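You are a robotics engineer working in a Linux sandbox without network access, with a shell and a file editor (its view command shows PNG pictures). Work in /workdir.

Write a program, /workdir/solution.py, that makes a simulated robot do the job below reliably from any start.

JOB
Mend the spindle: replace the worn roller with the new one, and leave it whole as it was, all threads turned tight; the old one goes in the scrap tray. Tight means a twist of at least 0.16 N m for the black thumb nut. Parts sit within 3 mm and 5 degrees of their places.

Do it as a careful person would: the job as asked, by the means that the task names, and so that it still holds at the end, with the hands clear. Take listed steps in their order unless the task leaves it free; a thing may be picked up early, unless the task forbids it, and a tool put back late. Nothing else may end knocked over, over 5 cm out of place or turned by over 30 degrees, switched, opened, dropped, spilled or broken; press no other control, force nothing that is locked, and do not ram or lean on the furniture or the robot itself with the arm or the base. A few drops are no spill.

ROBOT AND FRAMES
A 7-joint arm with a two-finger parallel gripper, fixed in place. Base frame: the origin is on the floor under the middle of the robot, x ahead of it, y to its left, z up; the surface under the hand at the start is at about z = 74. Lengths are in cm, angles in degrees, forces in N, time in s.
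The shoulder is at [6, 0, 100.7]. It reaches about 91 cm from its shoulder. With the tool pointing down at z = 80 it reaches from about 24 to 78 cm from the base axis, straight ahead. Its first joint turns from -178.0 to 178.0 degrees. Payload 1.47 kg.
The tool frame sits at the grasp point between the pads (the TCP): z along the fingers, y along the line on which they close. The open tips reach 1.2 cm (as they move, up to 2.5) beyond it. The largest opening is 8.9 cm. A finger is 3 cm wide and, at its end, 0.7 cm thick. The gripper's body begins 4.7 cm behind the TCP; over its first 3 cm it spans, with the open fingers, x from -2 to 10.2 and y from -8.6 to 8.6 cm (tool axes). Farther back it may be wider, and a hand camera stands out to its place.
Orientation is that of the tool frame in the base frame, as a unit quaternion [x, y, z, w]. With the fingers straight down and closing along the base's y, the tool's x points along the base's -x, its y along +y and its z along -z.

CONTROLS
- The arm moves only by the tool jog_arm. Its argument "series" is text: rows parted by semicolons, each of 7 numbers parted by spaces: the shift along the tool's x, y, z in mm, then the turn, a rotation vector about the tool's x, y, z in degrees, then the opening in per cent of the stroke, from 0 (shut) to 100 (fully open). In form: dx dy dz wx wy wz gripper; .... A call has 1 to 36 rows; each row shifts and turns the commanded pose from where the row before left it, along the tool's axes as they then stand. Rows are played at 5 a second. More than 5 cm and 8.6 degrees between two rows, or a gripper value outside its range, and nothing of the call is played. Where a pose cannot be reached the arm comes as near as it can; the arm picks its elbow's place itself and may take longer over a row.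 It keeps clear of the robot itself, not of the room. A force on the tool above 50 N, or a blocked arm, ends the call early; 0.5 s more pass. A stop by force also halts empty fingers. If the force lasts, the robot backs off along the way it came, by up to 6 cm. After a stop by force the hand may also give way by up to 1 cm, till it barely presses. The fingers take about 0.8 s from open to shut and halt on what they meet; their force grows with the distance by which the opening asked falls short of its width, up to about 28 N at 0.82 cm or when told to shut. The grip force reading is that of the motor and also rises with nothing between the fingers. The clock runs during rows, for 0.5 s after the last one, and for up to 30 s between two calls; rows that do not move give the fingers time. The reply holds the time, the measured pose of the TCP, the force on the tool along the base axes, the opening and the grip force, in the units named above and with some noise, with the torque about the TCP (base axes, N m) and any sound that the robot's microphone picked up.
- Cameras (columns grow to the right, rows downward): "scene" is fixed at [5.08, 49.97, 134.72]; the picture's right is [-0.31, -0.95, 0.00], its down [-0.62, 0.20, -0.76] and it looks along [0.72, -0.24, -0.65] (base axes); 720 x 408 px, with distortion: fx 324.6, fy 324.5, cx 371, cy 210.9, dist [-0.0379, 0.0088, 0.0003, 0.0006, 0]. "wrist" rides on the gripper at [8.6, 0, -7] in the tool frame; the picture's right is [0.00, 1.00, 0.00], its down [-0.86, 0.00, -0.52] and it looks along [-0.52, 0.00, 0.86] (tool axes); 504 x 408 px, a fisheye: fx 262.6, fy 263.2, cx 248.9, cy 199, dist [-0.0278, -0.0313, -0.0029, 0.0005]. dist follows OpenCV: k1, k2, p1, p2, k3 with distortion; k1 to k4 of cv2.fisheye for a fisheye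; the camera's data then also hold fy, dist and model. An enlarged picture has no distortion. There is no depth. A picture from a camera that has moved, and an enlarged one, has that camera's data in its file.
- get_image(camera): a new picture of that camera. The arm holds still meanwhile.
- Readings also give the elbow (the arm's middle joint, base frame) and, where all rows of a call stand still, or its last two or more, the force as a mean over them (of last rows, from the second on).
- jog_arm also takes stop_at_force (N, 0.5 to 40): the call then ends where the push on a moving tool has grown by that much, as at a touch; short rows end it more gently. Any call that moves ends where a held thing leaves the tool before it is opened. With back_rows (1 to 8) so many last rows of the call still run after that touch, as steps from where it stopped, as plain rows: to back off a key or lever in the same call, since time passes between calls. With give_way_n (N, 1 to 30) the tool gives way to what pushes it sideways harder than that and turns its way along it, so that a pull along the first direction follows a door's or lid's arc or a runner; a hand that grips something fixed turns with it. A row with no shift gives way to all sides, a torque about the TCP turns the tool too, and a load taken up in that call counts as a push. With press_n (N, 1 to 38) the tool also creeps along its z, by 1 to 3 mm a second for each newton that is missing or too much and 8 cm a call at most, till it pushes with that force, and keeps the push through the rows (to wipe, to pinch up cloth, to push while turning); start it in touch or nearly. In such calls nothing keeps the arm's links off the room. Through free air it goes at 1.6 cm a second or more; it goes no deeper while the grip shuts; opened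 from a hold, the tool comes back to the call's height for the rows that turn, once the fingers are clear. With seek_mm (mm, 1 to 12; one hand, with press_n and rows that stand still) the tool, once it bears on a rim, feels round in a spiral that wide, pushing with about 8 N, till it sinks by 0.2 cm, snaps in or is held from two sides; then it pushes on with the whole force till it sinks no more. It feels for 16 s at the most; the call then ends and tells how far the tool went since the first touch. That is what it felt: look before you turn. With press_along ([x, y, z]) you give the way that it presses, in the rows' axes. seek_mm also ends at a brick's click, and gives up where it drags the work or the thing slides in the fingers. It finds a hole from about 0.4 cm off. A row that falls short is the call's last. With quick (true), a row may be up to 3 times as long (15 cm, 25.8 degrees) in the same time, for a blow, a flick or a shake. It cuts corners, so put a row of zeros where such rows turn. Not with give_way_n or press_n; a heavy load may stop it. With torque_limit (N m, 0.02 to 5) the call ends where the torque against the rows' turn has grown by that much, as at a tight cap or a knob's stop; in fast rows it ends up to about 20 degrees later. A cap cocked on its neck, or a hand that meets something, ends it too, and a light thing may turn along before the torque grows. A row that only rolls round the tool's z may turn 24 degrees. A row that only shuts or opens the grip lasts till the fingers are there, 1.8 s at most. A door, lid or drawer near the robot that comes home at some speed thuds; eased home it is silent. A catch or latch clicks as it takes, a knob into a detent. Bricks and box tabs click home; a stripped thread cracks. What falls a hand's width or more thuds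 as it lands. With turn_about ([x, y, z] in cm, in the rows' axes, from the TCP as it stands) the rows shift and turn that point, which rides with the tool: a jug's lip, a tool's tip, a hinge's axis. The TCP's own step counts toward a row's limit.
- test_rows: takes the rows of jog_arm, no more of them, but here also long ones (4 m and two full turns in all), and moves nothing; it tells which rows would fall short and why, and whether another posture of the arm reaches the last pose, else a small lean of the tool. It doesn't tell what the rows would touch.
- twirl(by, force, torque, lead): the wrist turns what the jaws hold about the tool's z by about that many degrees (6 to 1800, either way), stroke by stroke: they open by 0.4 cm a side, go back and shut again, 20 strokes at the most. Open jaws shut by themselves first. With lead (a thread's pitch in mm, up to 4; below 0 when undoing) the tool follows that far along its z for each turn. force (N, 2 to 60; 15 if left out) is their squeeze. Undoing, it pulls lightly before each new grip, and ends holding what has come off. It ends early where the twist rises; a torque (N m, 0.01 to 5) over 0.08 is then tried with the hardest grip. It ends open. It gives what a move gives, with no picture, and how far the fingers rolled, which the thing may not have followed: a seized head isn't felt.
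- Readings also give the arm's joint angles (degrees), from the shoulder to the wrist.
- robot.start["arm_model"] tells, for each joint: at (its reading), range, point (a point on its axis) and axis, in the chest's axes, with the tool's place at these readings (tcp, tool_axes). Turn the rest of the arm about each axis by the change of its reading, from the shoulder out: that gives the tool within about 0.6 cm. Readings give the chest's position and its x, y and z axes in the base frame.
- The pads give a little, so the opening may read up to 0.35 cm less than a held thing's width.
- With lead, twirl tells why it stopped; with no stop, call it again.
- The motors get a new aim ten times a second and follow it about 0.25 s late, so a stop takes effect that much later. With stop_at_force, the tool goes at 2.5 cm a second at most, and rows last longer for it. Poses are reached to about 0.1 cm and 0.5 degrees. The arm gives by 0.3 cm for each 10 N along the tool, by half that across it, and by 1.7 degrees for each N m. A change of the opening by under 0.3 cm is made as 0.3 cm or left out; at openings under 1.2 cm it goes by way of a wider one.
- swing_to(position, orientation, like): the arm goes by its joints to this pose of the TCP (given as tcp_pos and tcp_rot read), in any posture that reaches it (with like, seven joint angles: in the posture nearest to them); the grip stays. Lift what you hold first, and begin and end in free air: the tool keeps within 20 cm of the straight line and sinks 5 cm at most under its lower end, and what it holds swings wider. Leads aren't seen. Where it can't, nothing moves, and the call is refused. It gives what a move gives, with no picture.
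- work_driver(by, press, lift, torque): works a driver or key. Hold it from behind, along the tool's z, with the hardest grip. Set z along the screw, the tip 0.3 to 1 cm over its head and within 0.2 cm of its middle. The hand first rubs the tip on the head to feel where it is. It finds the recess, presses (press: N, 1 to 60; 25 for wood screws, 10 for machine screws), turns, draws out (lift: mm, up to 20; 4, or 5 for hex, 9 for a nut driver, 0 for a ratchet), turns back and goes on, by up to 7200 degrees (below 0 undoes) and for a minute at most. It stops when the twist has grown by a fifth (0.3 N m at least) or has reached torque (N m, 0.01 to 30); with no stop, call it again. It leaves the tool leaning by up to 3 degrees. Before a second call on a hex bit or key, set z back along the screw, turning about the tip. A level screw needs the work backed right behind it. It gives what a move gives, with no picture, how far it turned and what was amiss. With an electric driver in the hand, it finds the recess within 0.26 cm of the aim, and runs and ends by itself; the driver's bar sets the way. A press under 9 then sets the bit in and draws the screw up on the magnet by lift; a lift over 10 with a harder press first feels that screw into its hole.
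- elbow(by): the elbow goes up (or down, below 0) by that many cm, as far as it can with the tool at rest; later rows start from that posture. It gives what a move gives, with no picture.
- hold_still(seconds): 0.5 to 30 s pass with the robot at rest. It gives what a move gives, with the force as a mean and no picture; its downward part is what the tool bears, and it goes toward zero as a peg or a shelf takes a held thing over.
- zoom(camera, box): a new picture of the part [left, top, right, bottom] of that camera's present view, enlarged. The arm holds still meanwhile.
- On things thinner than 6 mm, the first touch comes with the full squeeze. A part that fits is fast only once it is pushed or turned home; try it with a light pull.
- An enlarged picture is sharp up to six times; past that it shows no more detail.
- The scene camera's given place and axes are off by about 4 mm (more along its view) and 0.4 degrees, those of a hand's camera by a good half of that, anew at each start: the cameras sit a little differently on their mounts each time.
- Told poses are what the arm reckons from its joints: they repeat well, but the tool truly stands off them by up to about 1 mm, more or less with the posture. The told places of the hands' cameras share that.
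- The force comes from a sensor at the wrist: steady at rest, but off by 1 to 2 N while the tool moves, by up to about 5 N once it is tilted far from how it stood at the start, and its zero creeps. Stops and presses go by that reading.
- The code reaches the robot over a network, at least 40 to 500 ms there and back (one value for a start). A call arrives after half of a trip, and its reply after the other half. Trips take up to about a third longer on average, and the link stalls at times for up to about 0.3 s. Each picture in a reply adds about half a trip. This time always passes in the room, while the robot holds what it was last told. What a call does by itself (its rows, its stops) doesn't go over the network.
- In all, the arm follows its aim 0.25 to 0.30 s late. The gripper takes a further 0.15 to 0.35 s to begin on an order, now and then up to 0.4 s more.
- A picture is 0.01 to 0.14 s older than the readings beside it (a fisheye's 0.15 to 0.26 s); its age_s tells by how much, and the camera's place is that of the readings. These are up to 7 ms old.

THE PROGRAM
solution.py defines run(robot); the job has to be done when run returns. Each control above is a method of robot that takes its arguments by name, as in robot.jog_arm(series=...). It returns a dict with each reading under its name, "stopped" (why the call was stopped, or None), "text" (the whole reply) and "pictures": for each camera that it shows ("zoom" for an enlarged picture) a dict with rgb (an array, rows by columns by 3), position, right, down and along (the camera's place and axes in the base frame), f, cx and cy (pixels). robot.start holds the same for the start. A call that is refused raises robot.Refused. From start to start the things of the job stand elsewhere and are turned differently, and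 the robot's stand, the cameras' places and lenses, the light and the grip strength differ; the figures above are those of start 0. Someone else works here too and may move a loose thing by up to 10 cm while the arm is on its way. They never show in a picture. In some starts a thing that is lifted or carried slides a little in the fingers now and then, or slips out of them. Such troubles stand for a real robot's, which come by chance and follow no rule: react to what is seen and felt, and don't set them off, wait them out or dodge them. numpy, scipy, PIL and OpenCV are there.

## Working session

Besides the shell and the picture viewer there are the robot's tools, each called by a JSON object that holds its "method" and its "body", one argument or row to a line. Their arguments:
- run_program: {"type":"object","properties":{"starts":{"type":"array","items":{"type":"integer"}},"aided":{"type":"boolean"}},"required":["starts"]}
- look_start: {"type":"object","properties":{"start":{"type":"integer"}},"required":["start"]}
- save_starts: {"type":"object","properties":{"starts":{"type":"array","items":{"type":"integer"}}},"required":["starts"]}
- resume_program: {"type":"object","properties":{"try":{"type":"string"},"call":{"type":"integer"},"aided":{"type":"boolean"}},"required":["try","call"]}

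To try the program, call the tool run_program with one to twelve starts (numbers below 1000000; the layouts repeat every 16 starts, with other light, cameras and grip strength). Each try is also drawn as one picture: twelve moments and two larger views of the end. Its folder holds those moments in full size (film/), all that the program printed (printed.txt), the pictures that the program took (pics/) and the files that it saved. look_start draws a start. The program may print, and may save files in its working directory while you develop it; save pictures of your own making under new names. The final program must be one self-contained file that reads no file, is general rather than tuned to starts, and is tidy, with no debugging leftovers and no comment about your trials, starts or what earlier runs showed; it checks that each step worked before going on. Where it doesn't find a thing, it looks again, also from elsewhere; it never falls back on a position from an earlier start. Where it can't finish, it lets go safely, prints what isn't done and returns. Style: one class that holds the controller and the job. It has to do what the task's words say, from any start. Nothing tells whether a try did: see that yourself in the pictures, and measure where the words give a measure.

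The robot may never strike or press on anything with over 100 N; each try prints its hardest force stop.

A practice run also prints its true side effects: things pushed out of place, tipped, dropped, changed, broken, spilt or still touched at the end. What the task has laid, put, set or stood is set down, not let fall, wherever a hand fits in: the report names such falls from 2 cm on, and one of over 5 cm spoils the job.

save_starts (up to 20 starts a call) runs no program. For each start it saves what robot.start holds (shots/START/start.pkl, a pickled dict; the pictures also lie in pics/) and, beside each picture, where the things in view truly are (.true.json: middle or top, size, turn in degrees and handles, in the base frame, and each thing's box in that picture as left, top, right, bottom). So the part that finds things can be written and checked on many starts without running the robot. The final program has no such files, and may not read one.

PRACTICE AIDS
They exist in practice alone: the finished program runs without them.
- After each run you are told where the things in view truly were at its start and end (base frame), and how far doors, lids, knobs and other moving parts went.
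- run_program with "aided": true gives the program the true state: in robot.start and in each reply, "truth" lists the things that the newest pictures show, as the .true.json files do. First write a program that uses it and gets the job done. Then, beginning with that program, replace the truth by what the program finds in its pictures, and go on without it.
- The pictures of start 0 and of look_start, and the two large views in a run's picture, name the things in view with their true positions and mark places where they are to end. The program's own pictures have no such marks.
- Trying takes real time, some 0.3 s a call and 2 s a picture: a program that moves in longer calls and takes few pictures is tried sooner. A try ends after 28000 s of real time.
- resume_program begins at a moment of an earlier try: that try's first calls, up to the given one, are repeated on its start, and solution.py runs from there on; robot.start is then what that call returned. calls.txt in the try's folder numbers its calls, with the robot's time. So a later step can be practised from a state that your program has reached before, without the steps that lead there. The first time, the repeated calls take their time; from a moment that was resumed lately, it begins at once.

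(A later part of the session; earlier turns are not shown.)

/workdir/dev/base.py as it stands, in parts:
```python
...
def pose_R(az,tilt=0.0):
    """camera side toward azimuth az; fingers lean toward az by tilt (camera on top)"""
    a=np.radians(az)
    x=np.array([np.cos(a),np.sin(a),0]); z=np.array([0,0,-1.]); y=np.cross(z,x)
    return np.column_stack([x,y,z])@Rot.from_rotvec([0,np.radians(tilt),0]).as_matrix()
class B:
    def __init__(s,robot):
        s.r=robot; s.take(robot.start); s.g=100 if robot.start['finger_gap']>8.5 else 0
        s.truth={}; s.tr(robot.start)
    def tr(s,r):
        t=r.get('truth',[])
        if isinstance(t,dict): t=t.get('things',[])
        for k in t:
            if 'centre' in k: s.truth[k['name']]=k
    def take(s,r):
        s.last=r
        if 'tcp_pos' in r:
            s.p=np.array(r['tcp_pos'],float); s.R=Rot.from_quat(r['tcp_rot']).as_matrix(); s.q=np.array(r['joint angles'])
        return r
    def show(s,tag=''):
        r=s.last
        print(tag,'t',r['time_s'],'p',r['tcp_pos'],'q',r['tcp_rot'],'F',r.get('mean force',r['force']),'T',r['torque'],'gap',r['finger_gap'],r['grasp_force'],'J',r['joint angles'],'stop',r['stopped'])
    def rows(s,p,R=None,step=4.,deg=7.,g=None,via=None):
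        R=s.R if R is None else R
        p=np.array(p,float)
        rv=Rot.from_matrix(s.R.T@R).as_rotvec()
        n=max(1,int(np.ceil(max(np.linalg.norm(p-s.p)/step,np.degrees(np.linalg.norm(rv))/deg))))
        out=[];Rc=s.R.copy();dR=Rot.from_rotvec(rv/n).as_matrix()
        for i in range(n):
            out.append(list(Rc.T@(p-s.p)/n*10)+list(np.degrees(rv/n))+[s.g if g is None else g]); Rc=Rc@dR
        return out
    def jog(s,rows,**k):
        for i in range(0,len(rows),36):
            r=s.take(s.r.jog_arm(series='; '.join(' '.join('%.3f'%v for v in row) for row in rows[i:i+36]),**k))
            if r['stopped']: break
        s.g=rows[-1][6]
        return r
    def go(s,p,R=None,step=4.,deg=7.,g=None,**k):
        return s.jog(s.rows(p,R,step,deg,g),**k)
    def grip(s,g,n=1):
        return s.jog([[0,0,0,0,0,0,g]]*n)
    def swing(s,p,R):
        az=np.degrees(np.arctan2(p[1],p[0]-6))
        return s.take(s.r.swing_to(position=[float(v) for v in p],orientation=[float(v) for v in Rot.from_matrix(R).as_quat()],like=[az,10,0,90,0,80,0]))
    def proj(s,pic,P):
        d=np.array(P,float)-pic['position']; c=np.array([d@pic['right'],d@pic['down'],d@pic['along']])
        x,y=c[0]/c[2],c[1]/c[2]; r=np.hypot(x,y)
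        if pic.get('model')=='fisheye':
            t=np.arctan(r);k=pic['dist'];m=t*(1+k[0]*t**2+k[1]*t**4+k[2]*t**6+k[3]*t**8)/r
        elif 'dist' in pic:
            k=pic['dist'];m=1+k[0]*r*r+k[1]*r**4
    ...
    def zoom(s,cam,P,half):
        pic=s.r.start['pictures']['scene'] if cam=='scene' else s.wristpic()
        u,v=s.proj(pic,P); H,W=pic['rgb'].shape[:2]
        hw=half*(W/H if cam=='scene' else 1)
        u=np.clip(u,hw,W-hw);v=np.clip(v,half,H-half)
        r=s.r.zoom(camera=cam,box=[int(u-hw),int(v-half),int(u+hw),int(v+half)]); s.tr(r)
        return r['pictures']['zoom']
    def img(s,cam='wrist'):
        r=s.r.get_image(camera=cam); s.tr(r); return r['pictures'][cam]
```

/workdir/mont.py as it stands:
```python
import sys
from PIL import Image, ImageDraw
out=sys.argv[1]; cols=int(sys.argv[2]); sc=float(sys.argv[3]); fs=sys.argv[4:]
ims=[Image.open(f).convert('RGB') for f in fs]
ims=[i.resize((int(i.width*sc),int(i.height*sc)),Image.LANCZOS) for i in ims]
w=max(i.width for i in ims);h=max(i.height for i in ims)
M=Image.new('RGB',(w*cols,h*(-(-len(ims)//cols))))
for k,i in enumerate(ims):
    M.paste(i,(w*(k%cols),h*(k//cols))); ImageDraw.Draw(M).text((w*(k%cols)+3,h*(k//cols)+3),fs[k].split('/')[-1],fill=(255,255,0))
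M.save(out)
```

```bash
cd /workdir; tail -n +2 runs/004_start3/printed.txt | cut -c1-210 | head -62; python3 mont.py pics/a.png 3 0.8 $(ls runs/004_start3/pics/*.png | tail -n +3)
```

```text
time_s: 3.5
tcp_pos: [54.01, -39.97, 100.04]
tcp_rot: [0.939, -0.343, 0.001, 0.0]
force: [0.0, 0.1, 0.0]
torque: [-0.01, -0.01, 0.01]
finger_gap: 8.9
grasp_force: 0.0
joint angles: [-41.0, 31.4, 1.9, 68.4, -1.0, 80.0, 0.9]
elbow: [21.01, -12.79, 123.01]
chest position: [0.01, 0.01, 100.7]
chest axes: [[1.0, 0.0, 0.0], [0.0, 1.0, 0.0], [0.0, 0.0, 1.0]]
corr t 4.3 p [54.01, -39.95, 100.0] q [0.939, -0.344, 0.001, 0.0] F [-0.1, 0.2, 0.0] T [-0.02, -0.01, 0.01] gap 8.9 0.1 J [-41.0, 31.4, 1.8, 68.5, -1.0, 80.0, 0.9] stop None
corr t 5.2 p [53.99, -40.06, 99.97] q [0.941, -0.339, 0.001, 0.0] F [0.0, 0.0, -0.1] T [0.02, 0.0, 0.0] gap 8.9 0.0 J [-41.1, 31.6, 1.9, 68.3, -1.0, 80.1, 0.4] stop None
low t 7.6 p [51.96, -40.0, 80.09] q [-0.707, 0.708, 0.002, -0.001] F [0.2, -0.1, 0.3] T [0.01, 0.01, 0.01] gap 8.9 0.0 J [-35.0, 38.1, -7.4, 91.6, 5.7, 51.0, 45.6] stop None
g100 t 8.8 p [51.87, -39.97, 79.96] q [0.707, -0.707, -0.003, 0.002] F [-0.05, 0.01, 0.05] T [0.0, 0.0, 0.01] gap 8.9 0.0 J [-35.0, 38.1, -7.4, 91.9, 5.7, 50.8, 45.5] stop None
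  touch t 13.9 p [52.04, -40.01, 75.23] q [0.707, -0.707, 0.001, -0.001] F [-0.1, 0.1, 0.5] T [0.01, 0.03, -0.01] gap 8.9 0.3 J [-35.3, 42.9, -6.9, 92.4, 6.8, 45.1, 44.9] stop stopped in row 17: the force on th
time_s: 13.9
tcp_pos: [52.04, -40.01, 75.23]
tcp_rot: [0.707, -0.707, 0.001, -0.001]
force: [-0.1, 0.1, 0.5]
torque: [0.01, 0.03, -0.01]
finger_gap: 8.9
grasp_force: 0.3
joint angles: [-35.3, 42.9, -6.9, 92.4, 6.8, 45.1, 44.9]
elbow: [24.99, -14.22, 118.6]
joints allow a turn about the tool's z of: [150.0, -250.0]
chest position: [0.01, 0.01, 100.7]
chest axes: [[1.0, 0.0, 0.0], [0.0, 1.0, 0.0], [0.0, 0.0, 1.0]]
stopped in row 17: the force on the tool changed by as much as was asked; the commanded pose now lies on the row's line, as far along as the tool got
  held t 15.0 p [52.04, -40.01, 75.24] q [0.707, -0.707, 0.001, -0.002] F [-0.11, -0.04, 0.21] T [0.03, 0.02, 0.0] gap 8.9 0.4 J [-35.4, 42.9, -6.9, 92.4, 6.8, 45.0, 44.8] stop None
  up t 16.2 p [51.95, -39.99, 79.09] q [-0.707, 0.707, -0.001, -0.001] F [0.0, 0.1, 0.1] T [-0.01, 0.01, 0.0] gap 8.9 0.1 J [-34.7, 38.8, -7.7, 92.4, 6.1, 49.1, 45.3] stop None
g60 t 18.0 p [51.94, -39.99, 79.08] q [-0.707, 0.707, -0.001, -0.002] F [0.0, -0.03, -0.07] T [0.02, 0.0, 0.0] gap 5.28 0.1 J [-34.7, 38.8, -7.7, 92.4, 6.1, 49.1, 45.3] stop None
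  touch t 21.7 p [52.0, -39.98, 76.25] q [0.707, -0.707, -0.002, -0.001] F [-0.4, 0.2, 0.5] T [0.01, -0.04, 0.01] gap 5.28 0.0 J [-35.0, 41.9, -7.3, 92.2, 6.9, 46.6, 44.7] stop stopped in row 11: the force on t
  held t 22.8 p [52.0, -39.98, 76.25] q [0.707, -0.707, -0.002, -0.002] F [-0.27, 0.08, 0.39] T [-0.01, 0.0, 0.0] gap 5.28 0.0 J [-35.0, 41.9, -7.3, 92.2, 6.9, 46.6, 44.7] stop None
  up t 23.8 p [51.95, -39.98, 79.01] q [0.707, -0.707, 0.001, 0.002] F [0.0, 0.0, 0.3] T [-0.01, -0.01, 0.0] gap 5.28 0.1 J [-34.5, 38.9, -8.0, 92.4, 6.4, 49.1, 45.2] stop None
g45 t 25.5 p [51.95, -39.98, 79.0] q [0.707, -0.707, 0.001, 0.002] F [-0.08, -0.02, -0.01] T [0.02, -0.01, -0.01] gap 4.0 0.1 J [-34.5, 38.9, -8.0, 92.4, 6.3, 49.2, 45.2] stop None
  touch t 28.9 p [52.04, -40.04, 76.42] q [-0.707, 0.708, 0.001, 0.001] F [-0.3, -0.1, 0.4] T [0.0, -0.02, 0.01] gap 4.0 0.1 J [-34.9, 41.8, -7.5, 92.1, 7.1, 46.7, 44.6] stop stopped in row 10: the force on the
  held t 30.0 p [52.04, -40.03, 76.42] q [-0.707, 0.708, 0.001, 0.001] F [-0.15, -0.14, 0.26] T [0.0, -0.01, 0.0] gap 4.0 0.1 J [-34.9, 41.8, -7.5, 92.1, 7.1, 46.7, 44.6] stop None
  up t 30.9 p [51.93, -39.88, 78.97] q [-0.706, 0.708, 0.001, -0.001] F [-0.2, -0.1, -0.5] T [0.03, -0.02, 0.0] gap 4.0 0.0 J [-34.3, 38.9, -8.1, 92.5, 6.7, 49.3, 45.1] stop None
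g34 t 32.5 p [51.96, -39.99, 79.03] q [-0.706, 0.708, 0.0, -0.001] F [-0.13, -0.22, -0.09] T [0.04, -0.03, 0.0] gap 3.01 0.1 J [-34.3, 38.9, -8.1, 92.3, 6.6, 49.3, 45.0] stop None
  touch t 35.8 p [52.08, -39.96, 76.49] q [-0.707, 0.707, 0.001, -0.001] F [-0.3, 0.0, 0.6] T [0.04, -0.02, 0.01] gap 3.01 0.0 J [-34.4, 41.7, -7.9, 92.3, 7.1, 46.6, 44.8] stop stopped in row 9: the force on th
  held t 36.9 p [52.08, -39.96, 76.5] q [-0.706, 0.708, 0.0, -0.001] F [-0.2, -0.21, 0.22] T [0.04, -0.01, 0.0] gap 3.01 0.0 J [-34.4, 41.6, -7.9, 92.3, 7.1, 46.6, 44.8] stop None
  up t 38.1 p [51.9, -39.97, 78.96] q [0.71, -0.705, 0.001, -0.002] F [-0.1, -0.2, 0.0] T [0.02, -0.01, 0.0] gap 3.01 0.1 J [-34.5, 38.8, -8.1, 92.6, 7.1, 49.0, 44.1] stop None
g25 t 39.8 p [51.91, -39.96, 78.97] q [0.71, -0.705, 0.001, -0.003] F [-0.2, -0.15, -0.05] T [0.02, -0.02, 0.0] gap 2.21 0.0 J [-34.5, 38.8, -8.1, 92.5, 7.1, 49.0, 44.1] stop None
  touch t 43.7 p [52.02, -40.09, 76.55] q [-0.706, 0.708, 0.002, -0.001] F [-0.4, 0.1, 0.6] T [0.0, -0.01, 0.0] gap 2.21 0.1 J [-34.4, 41.8, -8.1, 91.9, 7.4, 47.1, 44.6] stop stopped in row 9: the force on the 
  held t 44.8 p [52.03, -40.09, 76.55] q [-0.706, 0.708, 0.002, -0.001] F [-0.3, -0.04, 0.34] T [0.02, -0.02, 0.0] gap 2.21 0.0 J [-34.4, 41.8, -8.1, 91.8, 7.4, 47.1, 44.6] stop None
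  up t 45.8 p [51.96, -39.93, 79.04] q [-0.707, 0.708, -0.004, 0.0] F [-0.2, 0.1, -0.1] T [-0.01, -0.03, 0.0] gap 2.21 0.1 J [-33.9, 38.6, -8.6, 93.0, 7.0, 48.5, 44.8] stop None
g18 t 48.3 p [52.05, -39.94, 79.13] q [-0.707, 0.708, -0.003, -0.001] F [-0.15, -0.01, -0.16] T [0.01, -0.02, 0.0] gap 1.6 0.0 J [-33.9, 38.6, -8.6, 92.7, 7.0, 48.8, 44.9] stop None
  touch t 51.5 p [52.0, -40.03, 76.55] q [-0.707, 0.707, 0.003, -0.001] F [-0.2, 0.2, 0.5] T [-0.01, 0.01, 0.0] gap 1.6 0.2 J [-34.2, 41.8, -8.3, 91.9, 7.5, 47.1, 44.4] stop stopped in row 9: the force on the t
  held t 52.6 p [52.01, -40.04, 76.55] q [-0.707, 0.707, 0.003, -0.001] F [-0.17, 0.04, 0.25] T [0.01, 0.0, 0.0] gap 1.6 0.1 J [-34.2, 41.8, -8.3, 91.9, 7.5, 47.1, 44.4] stop None
  up t 53.6 p [51.82, -39.91, 78.89] q [0.707, -0.707, -0.001, -0.002] F [-0.2, 0.0, -0.5] T [0.01, -0.02, 0.0] gap 1.6 0.0 J [-34.1, 38.9, -8.6, 92.7, 7.5, 49.1, 44.3] stop None
g0 t 55.4 p [51.94, -40.0, 78.96] q [-0.707, 0.707, -0.001, 0.003] F [-0.12, 0.02, -0.09] T [0.0, -0.01, 0.0] gap 0.0 22.4 J [-34.1, 38.9, -8.6, 92.5, 7.5, 49.0, 44.3] stop None
  touch t 59.0 p [52.03, -40.01, 76.47] q [0.707, -0.707, -0.001, 0.001] F [-0.2, -0.1, 0.4] T [0.03, 0.01, 0.0] gap 0.0 22.1 J [-34.0, 41.7, -8.5, 92.3, 7.7, 46.7, 44.3] stop stopped in row 10: the force on th
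  held t 60.1 p [52.04, -40.01, 76.47] q [0.707, -0.707, -0.001, 0.001] F [-0.12, -0.1, 0.18] T [0.03, 0.02, 0.01] gap 0.0 22.6 J [-34.0, 41.8, -8.5, 92.2, 7.8, 46.7, 44.3] stop None
  up t 61.0 p [51.91, -39.9, 78.88] q [0.707, -0.707, -0.001, 0.001] F [0.3, -0.3, -0.1] T [0.02, 0.04, 0.0] gap 0.0 22.8 J [-33.6, 39.0, -9.0, 92.6, 7.4, 49.1, 44.5] stop None
above t 68.9 p [64.99, -34.98, 94.97] q [0.966, -0.259, -0.001, 0.0] F [-0.1, -0.1, 0.1] T [0.01, -0.01, 0.0] gap 5.38 0.1 J [-31.2, 51.8, 1.4, 42.9, -1.1, 85.4, -0.3] stop None
above t 70.7 p [64.98, -34.97, 94.97] q [0.966, -0.259, -0.001, 0.0] F [0.0, -0.2, 0.1] T [0.03, 0.0, 0.0] gap 5.38 0.0 J [-31.2, 51.8, 1.4, 42.9, -1.1, 85.5, -0.3] stop None
```

View /workdir/pics/a.png

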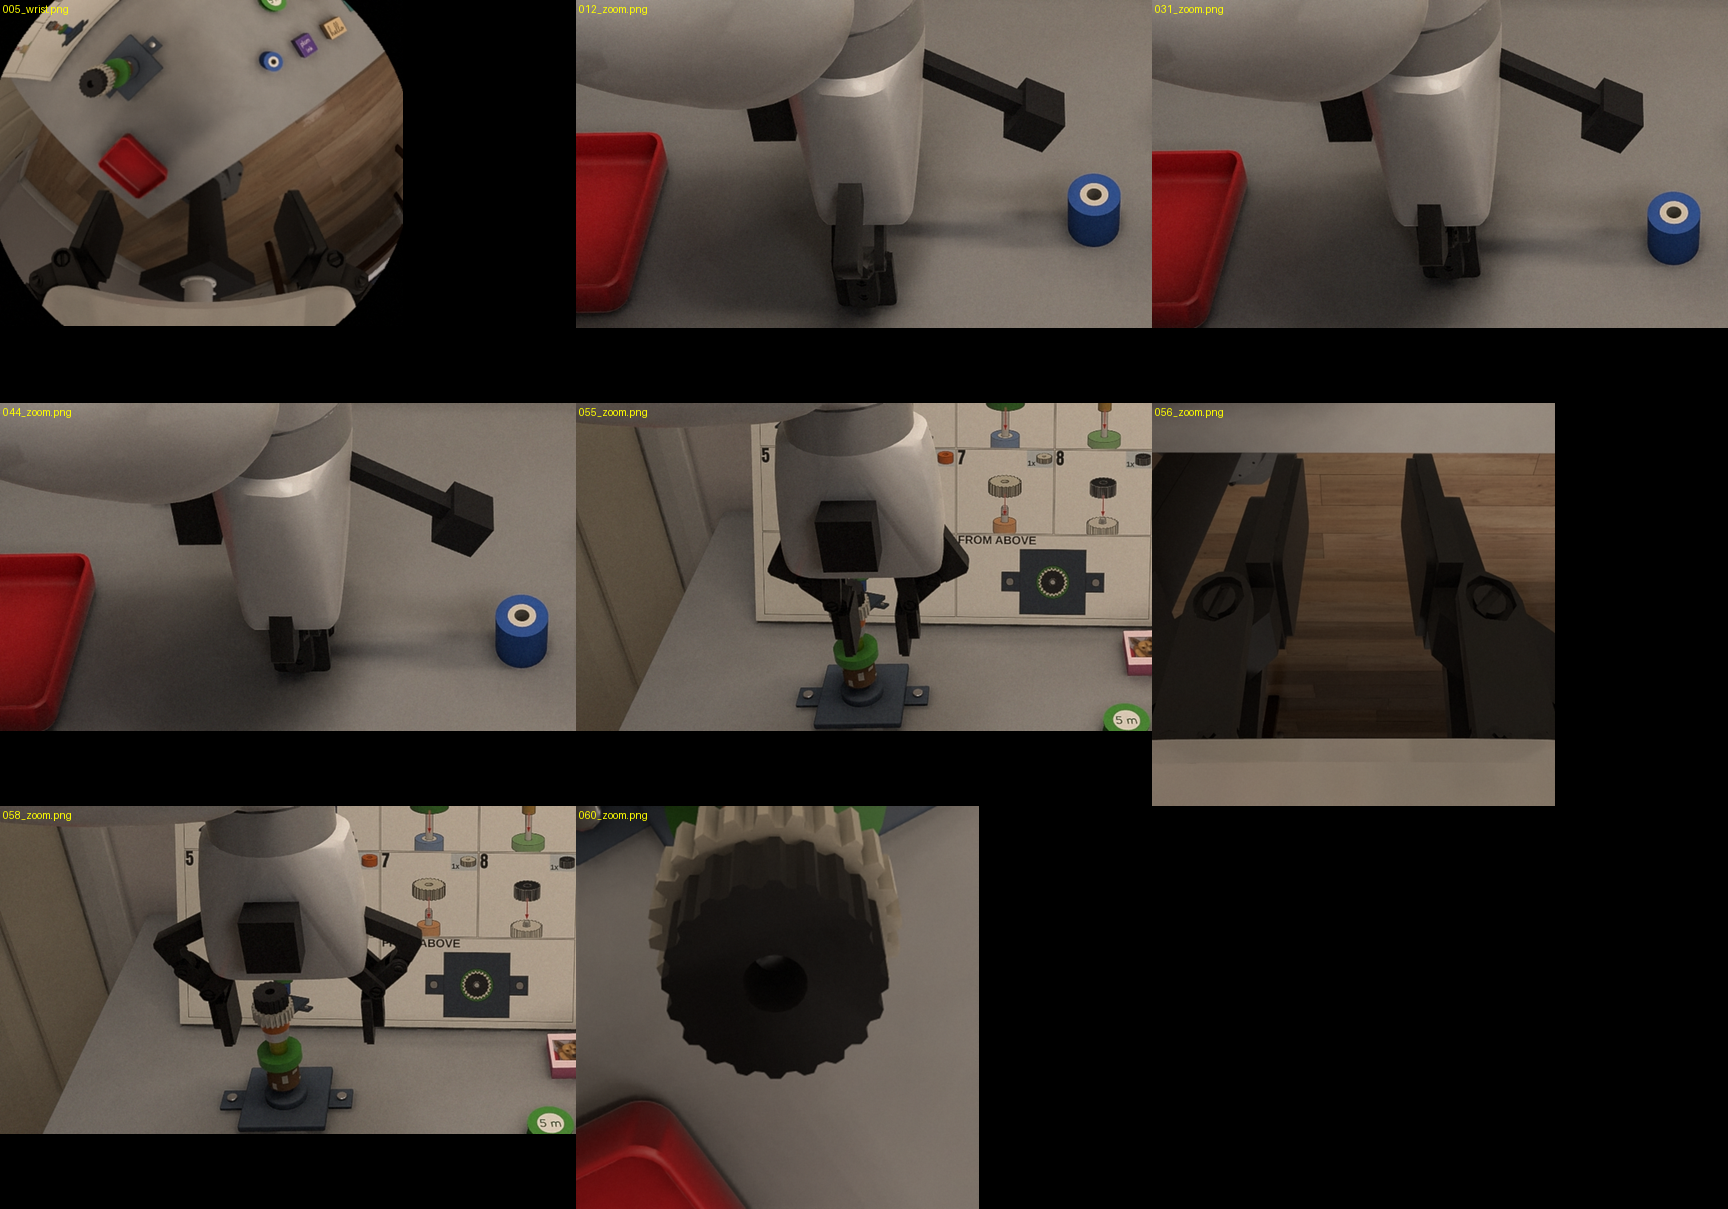

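```bash
cd /workdir; python3 - <<'E'
s=open('dev/base.py').read()
s=s.replace("s.truth={}; s.tr(robot.start)","s.truth={}; s.tr(robot.start); s.sync()")
s=s.replace("""    def show(""","""    def sync(s):
        s.cp=s.p.copy(); s.cR=s.R.copy()
    def show(""")
a=s.index("    def rows("); b=s.index("    def grip(")
s=s[:a]+'''    def rows(s,p,R=None,step=4.,deg=7.,g=None,via=None):
        R=s.cR if R is None else R
        p=np.array(p,float)
        rv=Rot.from_matrix(s.cR.T@R).as_rotvec()
        n=max(1,int(np.ceil(max(np.linalg.norm(p-s.cp)/step,np.degrees(np.linalg.norm(rv))/deg))))
        out=[];Rc=s.cR.copy();dR=Rot.from_rotvec(rv/n).as_matrix()
        for i in range(n):
            out.append(list(Rc.T@(p-s.cp)/n*10)+list(np.degrees(rv/n))+[s.g if g is None else g]); Rc=Rc@dR
        return out
    def jog(s,rows,**k):
        for i in range(0,len(rows),36):
            part=rows[i:i+36]
            r=s.take(s.r.jog_arm(series='; '.join(' '.join('%.3f'%v for v in row) for row in part),**k))
            p0=s.cp.copy(); R0=s.cR.copy()
            for row in part:
                s.cp=s.cp+s.cR@np.array(row[:3])/10; s.cR=s.cR@Rot.from_rotvec(np.radians(row[3:6])).as_matrix()
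            if r['stopped']:
                d=s.cp-p0
                if 'as far along' in r['stopped'] and np.linalg.norm(d)>0 and np.allclose(R0,s.cR,atol=1e-3):
                    d/=np.linalg.norm(d); s.cp=p0+d*((s.p-p0)@d)
                else: s.sync()
                break
        s.g=rows[-1][6]
        return r
    def go(s,p,R=None,step=4.,deg=7.,g=None,still=0,**k):
        rows=s.rows(p,R,step,deg,g)
        return s.jog(rows+[[0]*6+[rows[-1][6]]]*still,**k)
'''+s[b:]
s=s.replace("""        return s.take(s.r.swing_to(position=[float(v) for v in p],orientation=[float(v) for v in Rot.from_matrix(R).as_quat()],like=[az,10,0,90,0,80,0]))""",
"""        s.take(s.r.swing_to(position=[float(v) for v in p],orientation=[float(v) for v in Rot.from_matrix(R).as_quat()],like=[az,10,0,90,0,80,0]))
        s.cp=np.array(p,float); s.cR=R.copy()""")
s=s.replace("""r['joint angles'],'stop',r['stopped'])""","""r['joint angles'],'cmd',s.cp,'stop',(r['stopped'] or '')[:60],r.get('sound',''))""")
open('dev/base.py','w').write(s)
E
cat > dev/e2.py <<'E'
def extra(r):
    return ' | '.join(l for l in r['text'].split('\n') if not l.startswith(('time_s','tcp_','force','torque','finger','grasp','joint','elbow','chest')))
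def run(robot):
    b=B(robot)
    S=np.array([65,-35.]); R=pose_R(-30)
    b.swing([*S,95],R); b.show()
    b.go([*S,95],R,g=50,still=4); b.show('above')
    b.go([*S,88.7],R,step=1,still=4); b.show('at')
    b.zoom('wrist',[*S,87],42)
    b.grip(0,3); b.show('grip')
    b.zoom('wrist',[*S,87],42)
    for i in range(5):
        r=b.take(robot.twirl(by=-720,lead=-1.25,force=20)); b.show('twirl'); print(extra(r))
        b.zoom('wrist',[*S,87],42)
        b.zoom('scene',[*S,87],20)
        print(b.truth.get('black thumb nut'))
        if r['grasp_force']>3: break
E
cat dev/base.py dev/e2.py > solution.py
```

```text
(no output)
```

{"method": "run_program", "body": {
  "starts": [3],
  "aided": true
}}

```text
start 3: the program ran to its end; ended at 163 s after 15 calls; force stops 0; side effects: feed nut is still touched; picture: runs/005_start3/film.png
truly, at the start (base frame, cm): new roller middle [52.0, -52.5, 75.4], turned 54.0 degrees; green guide wheel middle [65.0, -35.0, 80.1], turned -90.0 degrees; brass sleeve middle [65.0, -35.0, 81.5], turned -90.0 degrees; ball bearing middle [65.0, -35.0, 82.9], turned -90.0 degrees; orange collar middle [65.0, -35.0, 84.1], turned -90.0 degrees; white drive gear middle [65.0, -35.0, 85.3], turned -90.0 degrees; black thumb nut middle [65.0, -35.0, 86.7], turned -90.0 degrees; worn roller middle [65.0, -35.0, 78.2], turned -90.0 degrees; scrap tray top [52.0, -22.5, 74.4], turned -90.0 degrees; scrap tray middle [52.0, -22.5, 75.2], turned -90.0 degrees
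truly, at the end (base frame, cm): new roller middle [52.0, -52.5, 75.4], turned 54.0 degrees; green guide wheel middle [65.0, -35.0, 80.1], turned -90.0 degrees; brass sleeve middle [65.0, -35.0, 81.5], turned -90.0 degrees; ball bearing middle [65.0, -35.0, 82.9], turned -90.0 degrees; orange collar middle [65.0, -35.0, 84.1], turned -90.0 degrees; white drive gear middle [65.0, -35.0, 85.3], turned -90.0 degrees; black thumb nut middle [65.0, -35.0, 87.7], turned 58.0 degrees; worn roller middle [65.0, -35.0, 78.2], turned -90.0 degrees; scrap tray top [52.0, -22.5, 74.4], turned -90.0 degrees; feed spindle leaflet middle [84.8, -43.7, 87.3], turned -92.0 degrees; scrap tray middle [52.0, -22.5, 75.2], turned -90.0 degrees; ribbon middle [60.0, -59.5, 74.9], turned -90.0 degrees; ink cube middle [51.0, -59.5, 74.9], turned -90.0 degrees; sticker pack middle [70.0, -64.0, 74.8], turned -90.0 degrees; yellow roll middle [60.0, -68.0, 75.1], turned -90.0 degrees; hello stamp middle [51.0, -67.5, 75.0], turned -90.0 degrees
 t 3.5 p [65.01, -34.95, 95.0] q [0.966, -0.259, 0.001, -0.001] F [0.0, 0.1, -0.1] T [0.0, -0.01, 0.0] gap 8.9 0.0 J [-30.8, 51.3, 0.2, 43.8, 0.0, 84.9, -0.7] cmd [ 65. -35.  95.] stop  
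above t 6.0 p [65.01, -34.95, 94.98] q [0.966, -0.259, 0.001, -0.001] F [-0.05, -0.01, -0.02] T [0.01, -0.02, 0.01] gap 4.42 0.2 J [-30.8, 51.2, 0.2, 43.9, 0.0, 84.8, -0.6] cmd [ 65. -35.  95.] stop  
at t 8.8 p [64.99, -34.99, 88.73] q [0.966, -0.259, 0.001, -0.001] F [-0.05, -0.06, -0.02] T [0.02, 0.0, 0.01] gap 4.42 0.0 J [-30.8, 50.3, 0.1, 55.8, 0.2, 73.8, -0.7] cmd [ 65.  -35.   88.7] stop  
grip t 10.8 p [64.98, -35.0, 88.73] q [0.966, -0.259, 0.001, -0.001] F [-0.2, -0.19, 0.16] T [0.0, -0.02, 0.02] gap 2.94 27.7 J [-30.8, 50.2, 0.1, 55.8, 0.2, 73.8, -0.8] cmd [ 65.  -35.   88.7] stop  
twirl t 84.1 p [64.98, -35.0, 88.99] q [0.965, -0.263, 0.001, -0.006] F [-0.17, -0.05, 0.01] T [-0.01, -0.01, 0.0] gap 4.48 0.0 J [-27.8, 50.7, -6.1, 54.8, 5.6, 74.9, -2.7] cmd [ 65.  -35.   88.7] stop  
mean force: [-0.17, -0.05, 0.01] | strokes: 7
{'name': 'black thumb nut', 'centre': [65.0, -35.0, 86.9], 'size': [3.0, 2.9, 1.4], 'yaw': -102.0, 'tilt': 0, 'foot_top_z': [86.2, 87.6]}
twirl t 152.9 p [65.0, -35.0, 89.22] q [0.965, -0.261, 0.0, -0.004] F [-0.03, -0.22, 0.08] T [0.03, -0.01, 0.0] gap 4.35 0.0 J [-27.0, 50.8, -7.6, 54.2, 6.6, 75.5, -3.2] cmd [ 65.  -35.   88.7] stop  
mean force: [-0.03, -0.22, 0.08] | strokes: 6
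{'name': 'black thumb nut', 'centre': [65.0, -35.0, 87.2], 'size': [3.0, 2.9, 1.4], 'yaw': -102.0, 'tilt': 0, 'foot_top_z': [86.5, 87.9]}
twirl t 162.2 p [64.94, -35.06, 89.78] q [0.424, 0.906, 0.004, -0.002] F [0.0, -0.1, -0.1] T [0.01, 0.01, 0.0] gap 2.85 28.0 J [-40.0, 51.8, 18.5, 53.1, -14.4, 77.2, -154.8] cmd [ 65.  -35.   88.7] stop it has come off its thread and is still held 
strokes: 2 | stopped: it has come off its thread and is still held
{'name': 'black thumb nut', 'centre': [65.0, -35.0, 87.7], 'size': [3.0, 2.9, 1.4], 'yaw': 58.0, 'tilt': 1, 'foot_top_z': [87.0, 88.4]}
```

```bash
cd /workdir; cat > dev/e3.py <<'E'
def extra(r):
    return ' | '.join(l for l in r['text'].split('\n') if not l.startswith(('time_s','tcp_','force','torque','finger','grasp','joint','elbow','chest')))
PARTS={'gear':(3.6,84.7,85.9),'collar':(2.5,83.5,84.7),'bearing':(2.2,82.4,83.5),'sleeve':(1.6,80.6,82.4),'wheel':(4.0,79.6,80.6)}
SP={'nut':(50,-31),'gear':(50,-36),'collar':(50,-41),'bearing':(50,-46),'sleeve':(58,-47),'wheel':(66,-50)}
def tip(w): return np.interp(w,[0,1.6,2.2,3,4,5.3,8.9],[2.47,2.55,2.55,2.5,2.42,2.25,1.23])
class B2(B):
    def wristpic(s):
        w=dict(f=262.6,fy=263.2,cx=248.9,cy=199,dist=[-0.0278,-0.0313,-0.0029,0.0005],model='fisheye',rgb=np.zeros((408,504,3)))
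        w['position']=s.p+s.R@[8.62,0,-7]; w['right']=s.R@[0,1,0]; w['down']=s.R@[-.856,0,-.517]; w['along']=s.R@[-.517,0,.856]
        return w
def run(robot):
    b=B2(robot); b.g=0
    S=np.array([65,-35.]); R=pose_R(-30); RP=pose_R(-90)
    def park(n,h,w):
        b.go([*S,92.5],step=0.7,still=1); b.show('lifted')
        b.go([*S,92.5],R,still=3)
        b.zoom('wrist',b.p+[0,0,-1.7],55)
        b.go([*SP[n],92.5],RP,step=3)
        b.go([*SP[n],78],RP,step=2)
        b.go([*SP[n],75.5],RP,step=.2,stop_at_force=3); b.show('down '+n)
        b.grip((w+1.4)/.089,3)
        b.go([*SP[n],80],RP,step=2,still=3)
        b.zoom('wrist',[*SP[n],74+h],45)
        b.go([*SP[n],92.5],RP)
    park('nut',1.4,3)
    for n,(w,z0,z1) in PARTS.items():
        b.go([*S,92.5],R,g=(w+1.4)/.089,still=3)
        b.zoom('wrist',[*S,86.],45)
        z=z0+0.2+tip(w)
        if n=='wheel':
            b.go([*S,83],R,step=1.5)
            b.go([*S,81],R,step=.15,stop_at_force=3); b.show('palm')
            z=max(z,b.p[2]+0.1)
        b.go([*S,z],R,step=1.5,still=3); b.show('at '+n)
        b.grip(0,4); b.show('grip')
        park(n,z1-z0,w)
    b.go([*S,92.5],R,g=50,still=3)
    b.zoom('wrist',[*S,86.],45)
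    T=pose_R(-30,30)
    G=lambda z:np.array([*S,z])-T@[0,0,1.3]
    b.go(G(90),T,still=3)
    b.zoom('wrist',[*S,86.],45)
    b.go(G(78.2),T,step=.5,stop_at_force=4); b.show('roller')
    b.grip(0,4); b.show('grip')
    b.zoom('wrist',[*S,79.6],55)
    b.img('scene')
    b.go(G(90),T,step=.6,stop_at_force=10); b.show('up')
    b.zoom('wrist',[*S,91.4],55)
    b.img('wrist')
E
cat dev/base.py dev/e3.py > solution.py
```

```text
(no output)
```

{"method": "resume_program", "body": {
  "try": "runs/005_start3",
  "call": 15,
  "aided": true
}}

```text
start 3: the program ran to its end; ended at 324 s after 93 calls; force stops 2, the hardest at 65 N; side effects: feed roller worn is still touched; picture: runs/006_start3/film.png
truly, at the start (base frame, cm): new roller middle [52.0, -52.5, 75.4], turned 54.0 degrees; green guide wheel middle [65.0, -35.0, 80.1], turned -90.0 degrees; brass sleeve middle [65.0, -35.0, 81.5], turned -90.0 degrees; ball bearing middle [65.0, -35.0, 82.9], turned -90.0 degrees; orange collar middle [65.0, -35.0, 84.1], turned -90.0 degrees; white drive gear middle [65.0, -35.0, 85.3], turned -90.0 degrees; black thumb nut middle [65.0, -35.0, 86.7], turned -90.0 degrees; worn roller middle [65.0, -35.0, 78.2], turned -90.0 degrees; scrap tray top [52.0, -22.5, 74.4], turned -90.0 degrees; scrap tray middle [52.0, -22.5, 75.2], turned -90.0 degrees
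truly, at the end (base frame, cm): new roller middle [52.0, -52.5, 75.4], turned 54.0 degrees; green guide wheel middle [60.8, -44.9, 74.5], turned -25.0 degrees; brass sleeve middle [58.1, -47.0, 74.9], turned -150.0 degrees; ball bearing middle [50.1, -45.9, 74.5], turned -150.0 degrees; orange collar middle [50.1, -41.0, 74.6], turned -150.0 degrees; white drive gear middle [50.0, -36.0, 74.6], turned -150.0 degrees; black thumb nut middle [50.0, -31.0, 74.7], turned -162.0 degrees; worn roller middle [65.1, -35.0, 90.0], turned -87.0 degrees; scrap tray top [52.0, -22.5, 74.4], turned -90.0 degrees; feed spindle leaflet middle [84.8, -43.7, 87.3], turned -92.0 degrees; scrap tray middle [52.0, -22.5, 75.2], turned -90.0 degrees; ribbon middle [60.0, -59.5, 74.9], turned -90.0 degrees; ink cube middle [51.0, -59.5, 74.9], turned -90.0 degrees; sticker pack middle [70.0, -64.0, 74.8], turned -90.0 degrees; yellow roll middle [60.0, -68.0, 75.1], turned -90.0 degrees; hello stamp middle [51.0, -67.5, 75.0], turned -90.0 degrees
truly, parts that move: teal box inner wall turns from 90 (shut) to 0 (open) degrees: 0 at the start, 0 to 0 on the way, 0 at the end
 52.8, -7.4, 60.5, 6.5, 67.0, -3.7] cmd [ 65.   -35.    83.35] stop  
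grip t 262.4 p [65.03, -34.97, 83.34] q [0.966, -0.258, 0.0, -0.001] F [0.04, -0.09, 0.31] T [0.03, 0.0, 0.0] gap 1.6 27.3 J [-26.6, 52.8, -7.4, 60.5, 6.5, 67.0, -3.7] cmd [ 65.   -35.    83.35] stop  
lifted t 266.0 p [65.06, -35.01, 92.44] q [0.966, -0.258, 0.0, -0.001] F [0.1, -0.1, -0.1] T [0.01, 0.01, -0.01] gap 1.6 27.9 J [-27.2, 50.8, -7.5, 49.1, 6.0, 80.4, -3.1] cmd [ 65.  -35.   92.5] stop  
down sleeve t 275.0 p [58.11, -47.01, 76.75] q [0.708, -0.706, 0.001, 0.0] F [-0.1, 0.2, 0.7] T [0.0, 0.0, 0.0] gap 1.6 27.9 J [-34.4, 63.3, -15.5, 53.7, 15.4, 64.5, 41.6] cmd [ 58.   -47.    76.75] stop stopped in row 9: the force on the tool changed by as much a 
palm t 288.1 p [65.05, -34.97, 81.82] q [0.966, -0.259, 0.001, -0.001] F [-0.4, 0.2, 0.7] T [0.02, 0.0, 0.0] gap 5.41 0.0 J [-26.9, 53.7, -6.7, 61.4, 6.0, 65.2, -3.4] cmd [ 65.   -35.    81.82] stop stopped in row 11: the force on the tool changed by as much  
at wheel t 289.5 p [65.03, -34.97, 82.23] q [0.966, -0.259, 0.0, -0.001] F [0.03, -0.1, 0.22] T [0.03, 0.01, 0.0] gap 5.41 0.0 J [-26.9, 53.4, -6.7, 61.2, 6.0, 65.7, -3.4] cmd [ 65.   -35.    82.22] stop  
grip t 291.6 p [65.03, -34.97, 82.24] q [0.966, -0.259, 0.001, -0.001] F [0.09, -0.2, 0.35] T [0.01, 0.0, 0.0] gap 3.97 27.3 J [-26.9, 53.4, -6.7, 61.2, 6.0, 65.7, -3.4] cmd [ 65.   -35.    82.22] stop  
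lifted t 295.4 p [64.98, -35.01, 92.54] q [0.966, -0.259, 0.0, -0.001] F [-0.1, 0.0, -0.1] T [0.01, -0.01, 0.0] gap 3.97 27.9 J [-27.5, 50.5, -6.9, 49.4, 5.5, 80.4, -2.8] cmd [ 65.  -35.   92.5] stop  
down wheel t 301.9 p [65.4, -38.49, 81.93] q [0.932, -0.361, 0.006, -0.015] F [0.0, -0.4, 2.6] T [0.07, -0.02, 0.0] gap 3.97 27.7 J [-32.2, 60.8, -2.8, 48.3, 4.5, 70.7, 7.3] cmd [ 65.4  -38.49  81.93] stop stopped in row 2: the force on the tool changed by as much a 
roller t 315.8 p [64.49, -34.71, 79.17] q [0.934, -0.247, 0.252, 0.063] F [0.1, 0.3, 0.5] T [-0.03, 0.03, -0.02] gap 4.48 0.0 J [-33.7, 39.7, 2.9, 104.5, -2.5, 5.8, 0.1] cmd [ 64.437 -34.675  79.326] stop  
grip t 317.9 p [64.49, -34.71, 79.17] q [0.934, -0.247, 0.252, 0.063] F [-0.01, 0.31, 0.54] T [-0.01, 0.03, -0.01] gap 3.01 28.2 J [-33.7, 39.6, 2.9, 104.5, -2.5, 5.8, 0.1] cmd [ 64.437 -34.675  79.326] stop  
up t 323.6 p [64.57, -34.81, 91.02] q [0.934, -0.247, 0.252, 0.063] F [0.0, 0.2, 0.3] T [0.0, 0.03, 0.0] gap 3.01 28.3 J [-34.5, 26.8, 3.9, 103.0, -1.3, 20.2, -0.7] cmd [ 64.437 -34.675  91.126] stop
```

```bash
cd /workdir; cut -c1-200 runs/006_start3/printed.txt | head -24; sed -n '72,90p' runs/006_start3/calls.txt; ls runs/006_start3/pics runs/006_start3/film| tr '\n' ' '
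```

```text
lifted t 164.2 p [64.99, -35.0, 92.52] q [0.423, 0.906, 0.004, -0.002] F [-0.1, -0.2, 0.0] T [0.03, -0.01, 0.0] gap 2.85 27.3 J [-39.1, 52.1, 18.5, 48.0, -14.2, 81.9, -155.3] cmd [ 65.  -35.   92.5] s
down nut t 177.6 p [50.01, -30.99, 76.51] q [0.708, -0.706, 0.0, 0.0] F [-0.4, 0.1, 0.7] T [0.0, 0.0, 0.0] gap 2.85 28.4 J [-19.9, 31.0, -16.1, 112.1, 13.3, 38.7, 45.6] cmd [ 50.   -31.    76.51] stop
at gear t 187.7 p [65.02, -34.96, 87.35] q [0.966, -0.258, 0.0, -0.001] F [0.05, -0.13, 0.18] T [0.02, 0.01, -0.01] gap 4.96 0.0 J [-26.7, 50.9, -7.5, 57.2, 6.2, 72.2, -3.4] cmd [ 65.    -35.     87.3
grip t 189.8 p [65.02, -34.96, 87.38] q [0.966, -0.258, 0.0, -0.001] F [-0.04, -0.19, 0.39] T [0.01, 0.0, 0.0] gap 3.55 28.5 J [-26.7, 50.9, -7.5, 57.2, 6.2, 72.2, -3.4] cmd [ 65.    -35.     87.352] 
lifted t 192.2 p [65.02, -35.01, 92.47] q [0.966, -0.258, 0.0, -0.001] F [-0.1, -0.3, -0.1] T [0.04, -0.02, 0.0] gap 3.55 27.6 J [-27.2, 50.7, -7.5, 49.2, 6.0, 80.4, -3.1] cmd [ 65.  -35.   92.5] stop
down gear t 201.0 p [50.02, -36.02, 76.68] q [0.709, -0.705, 0.001, -0.001] F [-0.2, 0.0, 0.7] T [0.0, 0.01, 0.0] gap 3.55 27.7 J [-23.5, 35.7, -17.6, 104.1, 15.2, 42.4, 40.4] cmd [ 50.   -36.    76.6
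at collar t 211.3 p [65.04, -34.98, 86.27] q [0.966, -0.26, 0.0, -0.001] F [0.0, -0.14, 0.1] T [0.01, 0.01, 0.0] gap 3.87 0.0 J [-26.5, 51.4, -7.8, 58.1, 6.6, 70.8, -3.4] cmd [ 65.    -35.     86.231]
grip t 213.2 p [65.04, -34.98, 86.27] q [0.966, -0.26, 0.0, -0.001] F [-0.06, -0.1, 0.24] T [0.0, -0.01, 0.0] gap 2.5 28.3 J [-26.5, 51.4, -7.8, 58.1, 6.6, 70.8, -3.4] cmd [ 65.    -35.     86.231] st
lifted t 215.8 p [64.99, -35.03, 92.54] q [0.966, -0.26, 0.0, -0.001] F [0.0, -0.1, 0.2] T [0.0, 0.0, 0.0] gap 2.5 27.8 J [-27.1, 50.7, -7.9, 49.1, 6.3, 80.5, -3.0] cmd [ 65.  -35.   92.5] stop  
down collar t 224.6 p [50.09, -41.02, 76.75] q [0.709, -0.705, 0.001, 0.0] F [0.1, -0.1, 0.8] T [0.01, 0.01, 0.0] gap 2.5 27.5 J [-27.8, 41.3, -18.2, 94.5, 16.5, 46.7, 36.6] cmd [ 50.   -41.    76.75]
at bearing t 235.4 p [65.03, -34.99, 85.19] q [0.967, -0.256, 0.0, 0.001] F [0.1, -0.15, 0.18] T [0.02, -0.01, 0.0] gap 3.55 0.1 J [-26.4, 51.9, -7.8, 59.0, 6.5, 69.4, -3.8] cmd [ 65.   -35.    85.15]
grip t 237.4 p [65.03, -34.99, 85.19] q [0.967, -0.256, 0.0, 0.001] F [-0.02, -0.09, 0.29] T [0.02, 0.0, 0.0] gap 2.21 27.7 J [-26.4, 51.9, -7.8, 59.0, 6.5, 69.4, -3.8] cmd [ 65.   -35.    85.15] stop
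lifted t 240.5 p [65.02, -34.99, 92.54] q [0.967, -0.256, 0.001, 0.001] F [0.0, 0.0, -0.1] T [0.01, 0.01, 0.0] gap 2.21 27.6 J [-27.0, 50.7, -7.8, 49.0, 6.1, 80.5, -3.3] cmd [ 65.  -35.   92.5] stop  
down bearing t 249.2 p [50.14, -46.07, 76.79] q [0.708, -0.706, 0.002, 0.0] F [-0.2, 0.0, 0.6] T [0.02, 0.0, -0.01] gap 2.21 27.8 J [-32.7, 47.7, -18.2, 83.0, 17.2, 51.7, 33.9] cmd [ 50.   -46.    76.
at sleeve t 260.3 p [65.03, -34.97, 83.34] q [0.966, -0.258, 0.0, -0.001] F [0.09, -0.13, 0.2] T [0.02, 0.0, 0.0] gap 3.01 0.0 J [-26.6, 52.8, -7.4, 60.5, 6.5, 67.0, -3.7] cmd [ 65.   -35.    83.35] s
grip t 262.4 p [65.03, -34.97, 83.34] q [0.966, -0.258, 0.0, -0.001] F [0.04, -0.09, 0.31] T [0.03, 0.0, 0.0] gap 1.6 27.3 J [-26.6, 52.8, -7.4, 60.5, 6.5, 67.0, -3.7] cmd [ 65.   -35.    83.35] stop 
lifted t 266.0 p [65.06, -35.01, 92.44] q [0.966, -0.258, 0.0, -0.001] F [0.1, -0.1, -0.1] T [0.01, 0.01, -0.01] gap 1.6 27.9 J [-27.2, 50.8, -7.5, 49.1, 6.0, 80.4, -3.1] cmd [ 65.  -35.   92.5] stop 
down sleeve t 275.0 p [58.11, -47.01, 76.75] q [0.708, -0.706, 0.001, 0.0] F [-0.1, 0.2, 0.7] T [0.0, 0.0, 0.0] gap 1.6 27.9 J [-34.4, 63.3, -15.5, 53.7, 15.4, 64.5, 41.6] cmd [ 58.   -47.    76.75] s
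palm t 288.1 p [65.05, -34.97, 81.82] q [0.966, -0.259, 0.001, -0.001] F [-0.4, 0.2, 0.7] T [0.02, 0.0, 0.0] gap 5.41 0.0 J [-26.9, 53.7, -6.7, 61.4, 6.0, 65.2, -3.4] cmd [ 65.   -35.    81.82] stop s
at wheel t 289.5 p [65.03, -34.97, 82.23] q [0.966, -0.259, 0.0, -0.001] F [0.03, -0.1, 0.22] T [0.03, 0.01, 0.0] gap 5.41 0.0 J [-26.9, 53.4, -6.7, 61.2, 6.0, 65.7, -3.4] cmd [ 65.   -35.    82.22] s
grip t 291.6 p [65.03, -34.97, 82.24] q [0.966, -0.259, 0.001, -0.001] F [0.09, -0.2, 0.35] T [0.01, 0.0, 0.0] gap 3.97 27.3 J [-26.9, 53.4, -6.7, 61.2, 6.0, 65.7, -3.4] cmd [ 65.   -35.    82.22] sto
lifted t 295.4 p [64.98, -35.01, 92.54] q [0.966, -0.259, 0.0, -0.001] F [-0.1, 0.0, -0.1] T [0.01, -0.01, 0.0] gap 3.97 27.9 J [-27.5, 50.5, -6.9, 49.4, 5.5, 80.4, -2.8] cmd [ 65.  -35.   92.5] stop 
down wheel t 301.9 p [65.4, -38.49, 81.93] q [0.932, -0.361, 0.006, -0.015] F [0.0, -0.4, 2.6] T [0.07, -0.02, 0.0] gap 3.97 27.7 J [-32.2, 60.8, -2.8, 48.3, 4.5, 70.7, 7.3] cmd [ 65.4  -38.49  81.93]
roller t 315.8 p [64.49, -34.71, 79.17] q [0.934, -0.247, 0.252, 0.063] F [0.1, 0.3, 0.5] T [-0.03, 0.03, -0.02] gap 4.48 0.0 J [-33.7, 39.7, 2.9, 104.5, -2.5, 5.8, 0.1] cmd [ 64.437 -34.675  79.326] 
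72 266.0 s jog_arm
73 267.5 s jog_arm
74 267.6 s zoom
75 270.2 s jog_arm
76 272.6 s jog_arm
77 275.0 s jog_arm
78 276.6 s jog_arm
79 278.3 s jog_arm
80 278.4 s zoom
81 279.9 s jog_arm
82 282.9 s jog_arm
83 283.0 s zoom
84 285.3 s jog_arm
85 288.1 s jog_arm
86 289.5 s jog_arm
87 291.6 s jog_arm
88 295.4 s jog_arm
89 296.9 s jog_arm
90 297.0 s zoom
runs/006_start3/film: 00_0s.png 01_84s.png 02_153s.png 03_173s.png 04_192s.png 05_203s.png 06_228s.png 07_240s.png 08_270s.png 09_301s.png 10_318s.png 11_324s.png  runs/006_start3/pics: 020_zoom.json 020_zoom.png 023_zoom.json 023_zoom.png 030_zoom.json 030_zoom.png 034_zoom.json 034_zoom.png 040_zoom.json 040_zoom.png 047_zoom.json 047_zoom.png 050_zoom.json 050_zoom.png 056_zoom.json 056_zoom.png 063_zoom.json 063_zoom.png 066_zoom.json 066_zoom.png 072_zoom.json 072_zoom.png 078_zoom.json 078_zoom.png 082_zoom.json 082_zoom.png 087_zoom.json 087_zoom.png 094_zoom.json 094_zoom.png 097_zoom.json 097_zoom.png 105_zoom.json 105_zoom.png 112_zoom.json 112_zoom.png 115_zoom.json 115_zoom.png 117_zoom.json 117_zoom.png 121_zoom.json 121_zoom.png 122_scene.json 122_scene.png 124_zoom.json 124_zoom.png 125_wrist.json 125_wrist.png 
```

View /workdir/runs/006_start3/film.png

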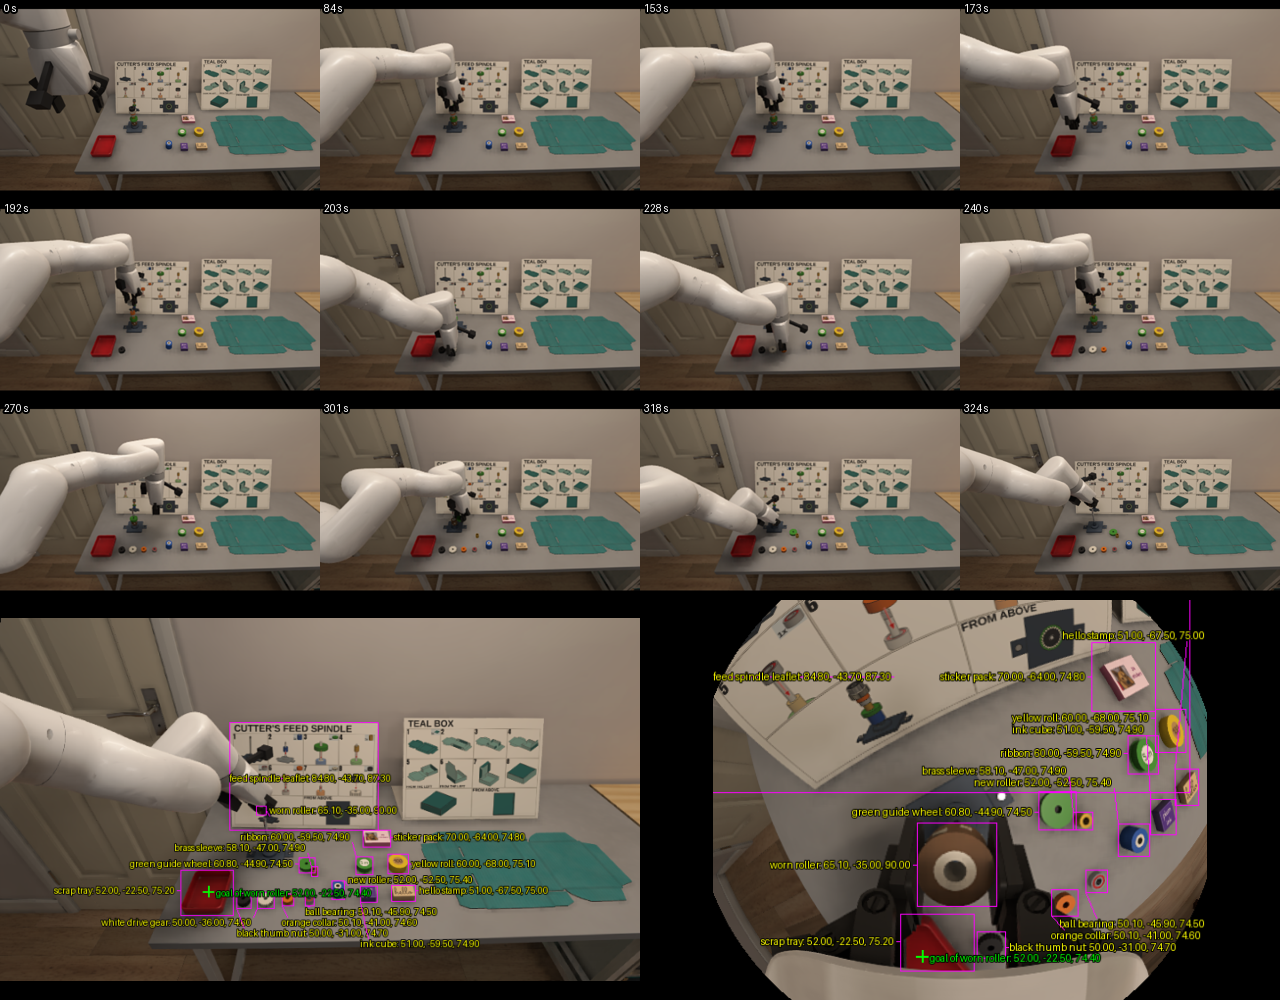

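```bash
cd /workdir; python3 mont.py pics/a.png 5 0.62 $(ls runs/006_start3/pics/*zoom.png) runs/005_start3/pics/00[46]_zoom.png
```

```text
Traceback (most recent call last):
  File "/workdir/mont.py", line 4, in <module>
    ims=[Image.open(f).convert('RGB') for f in fs]
         ~~~~~~~~~~^^^
FileNotFoundError: [Errno 2] No such file or directory: 'runs/005_start3/pics/00[46]_zoom.png'
```

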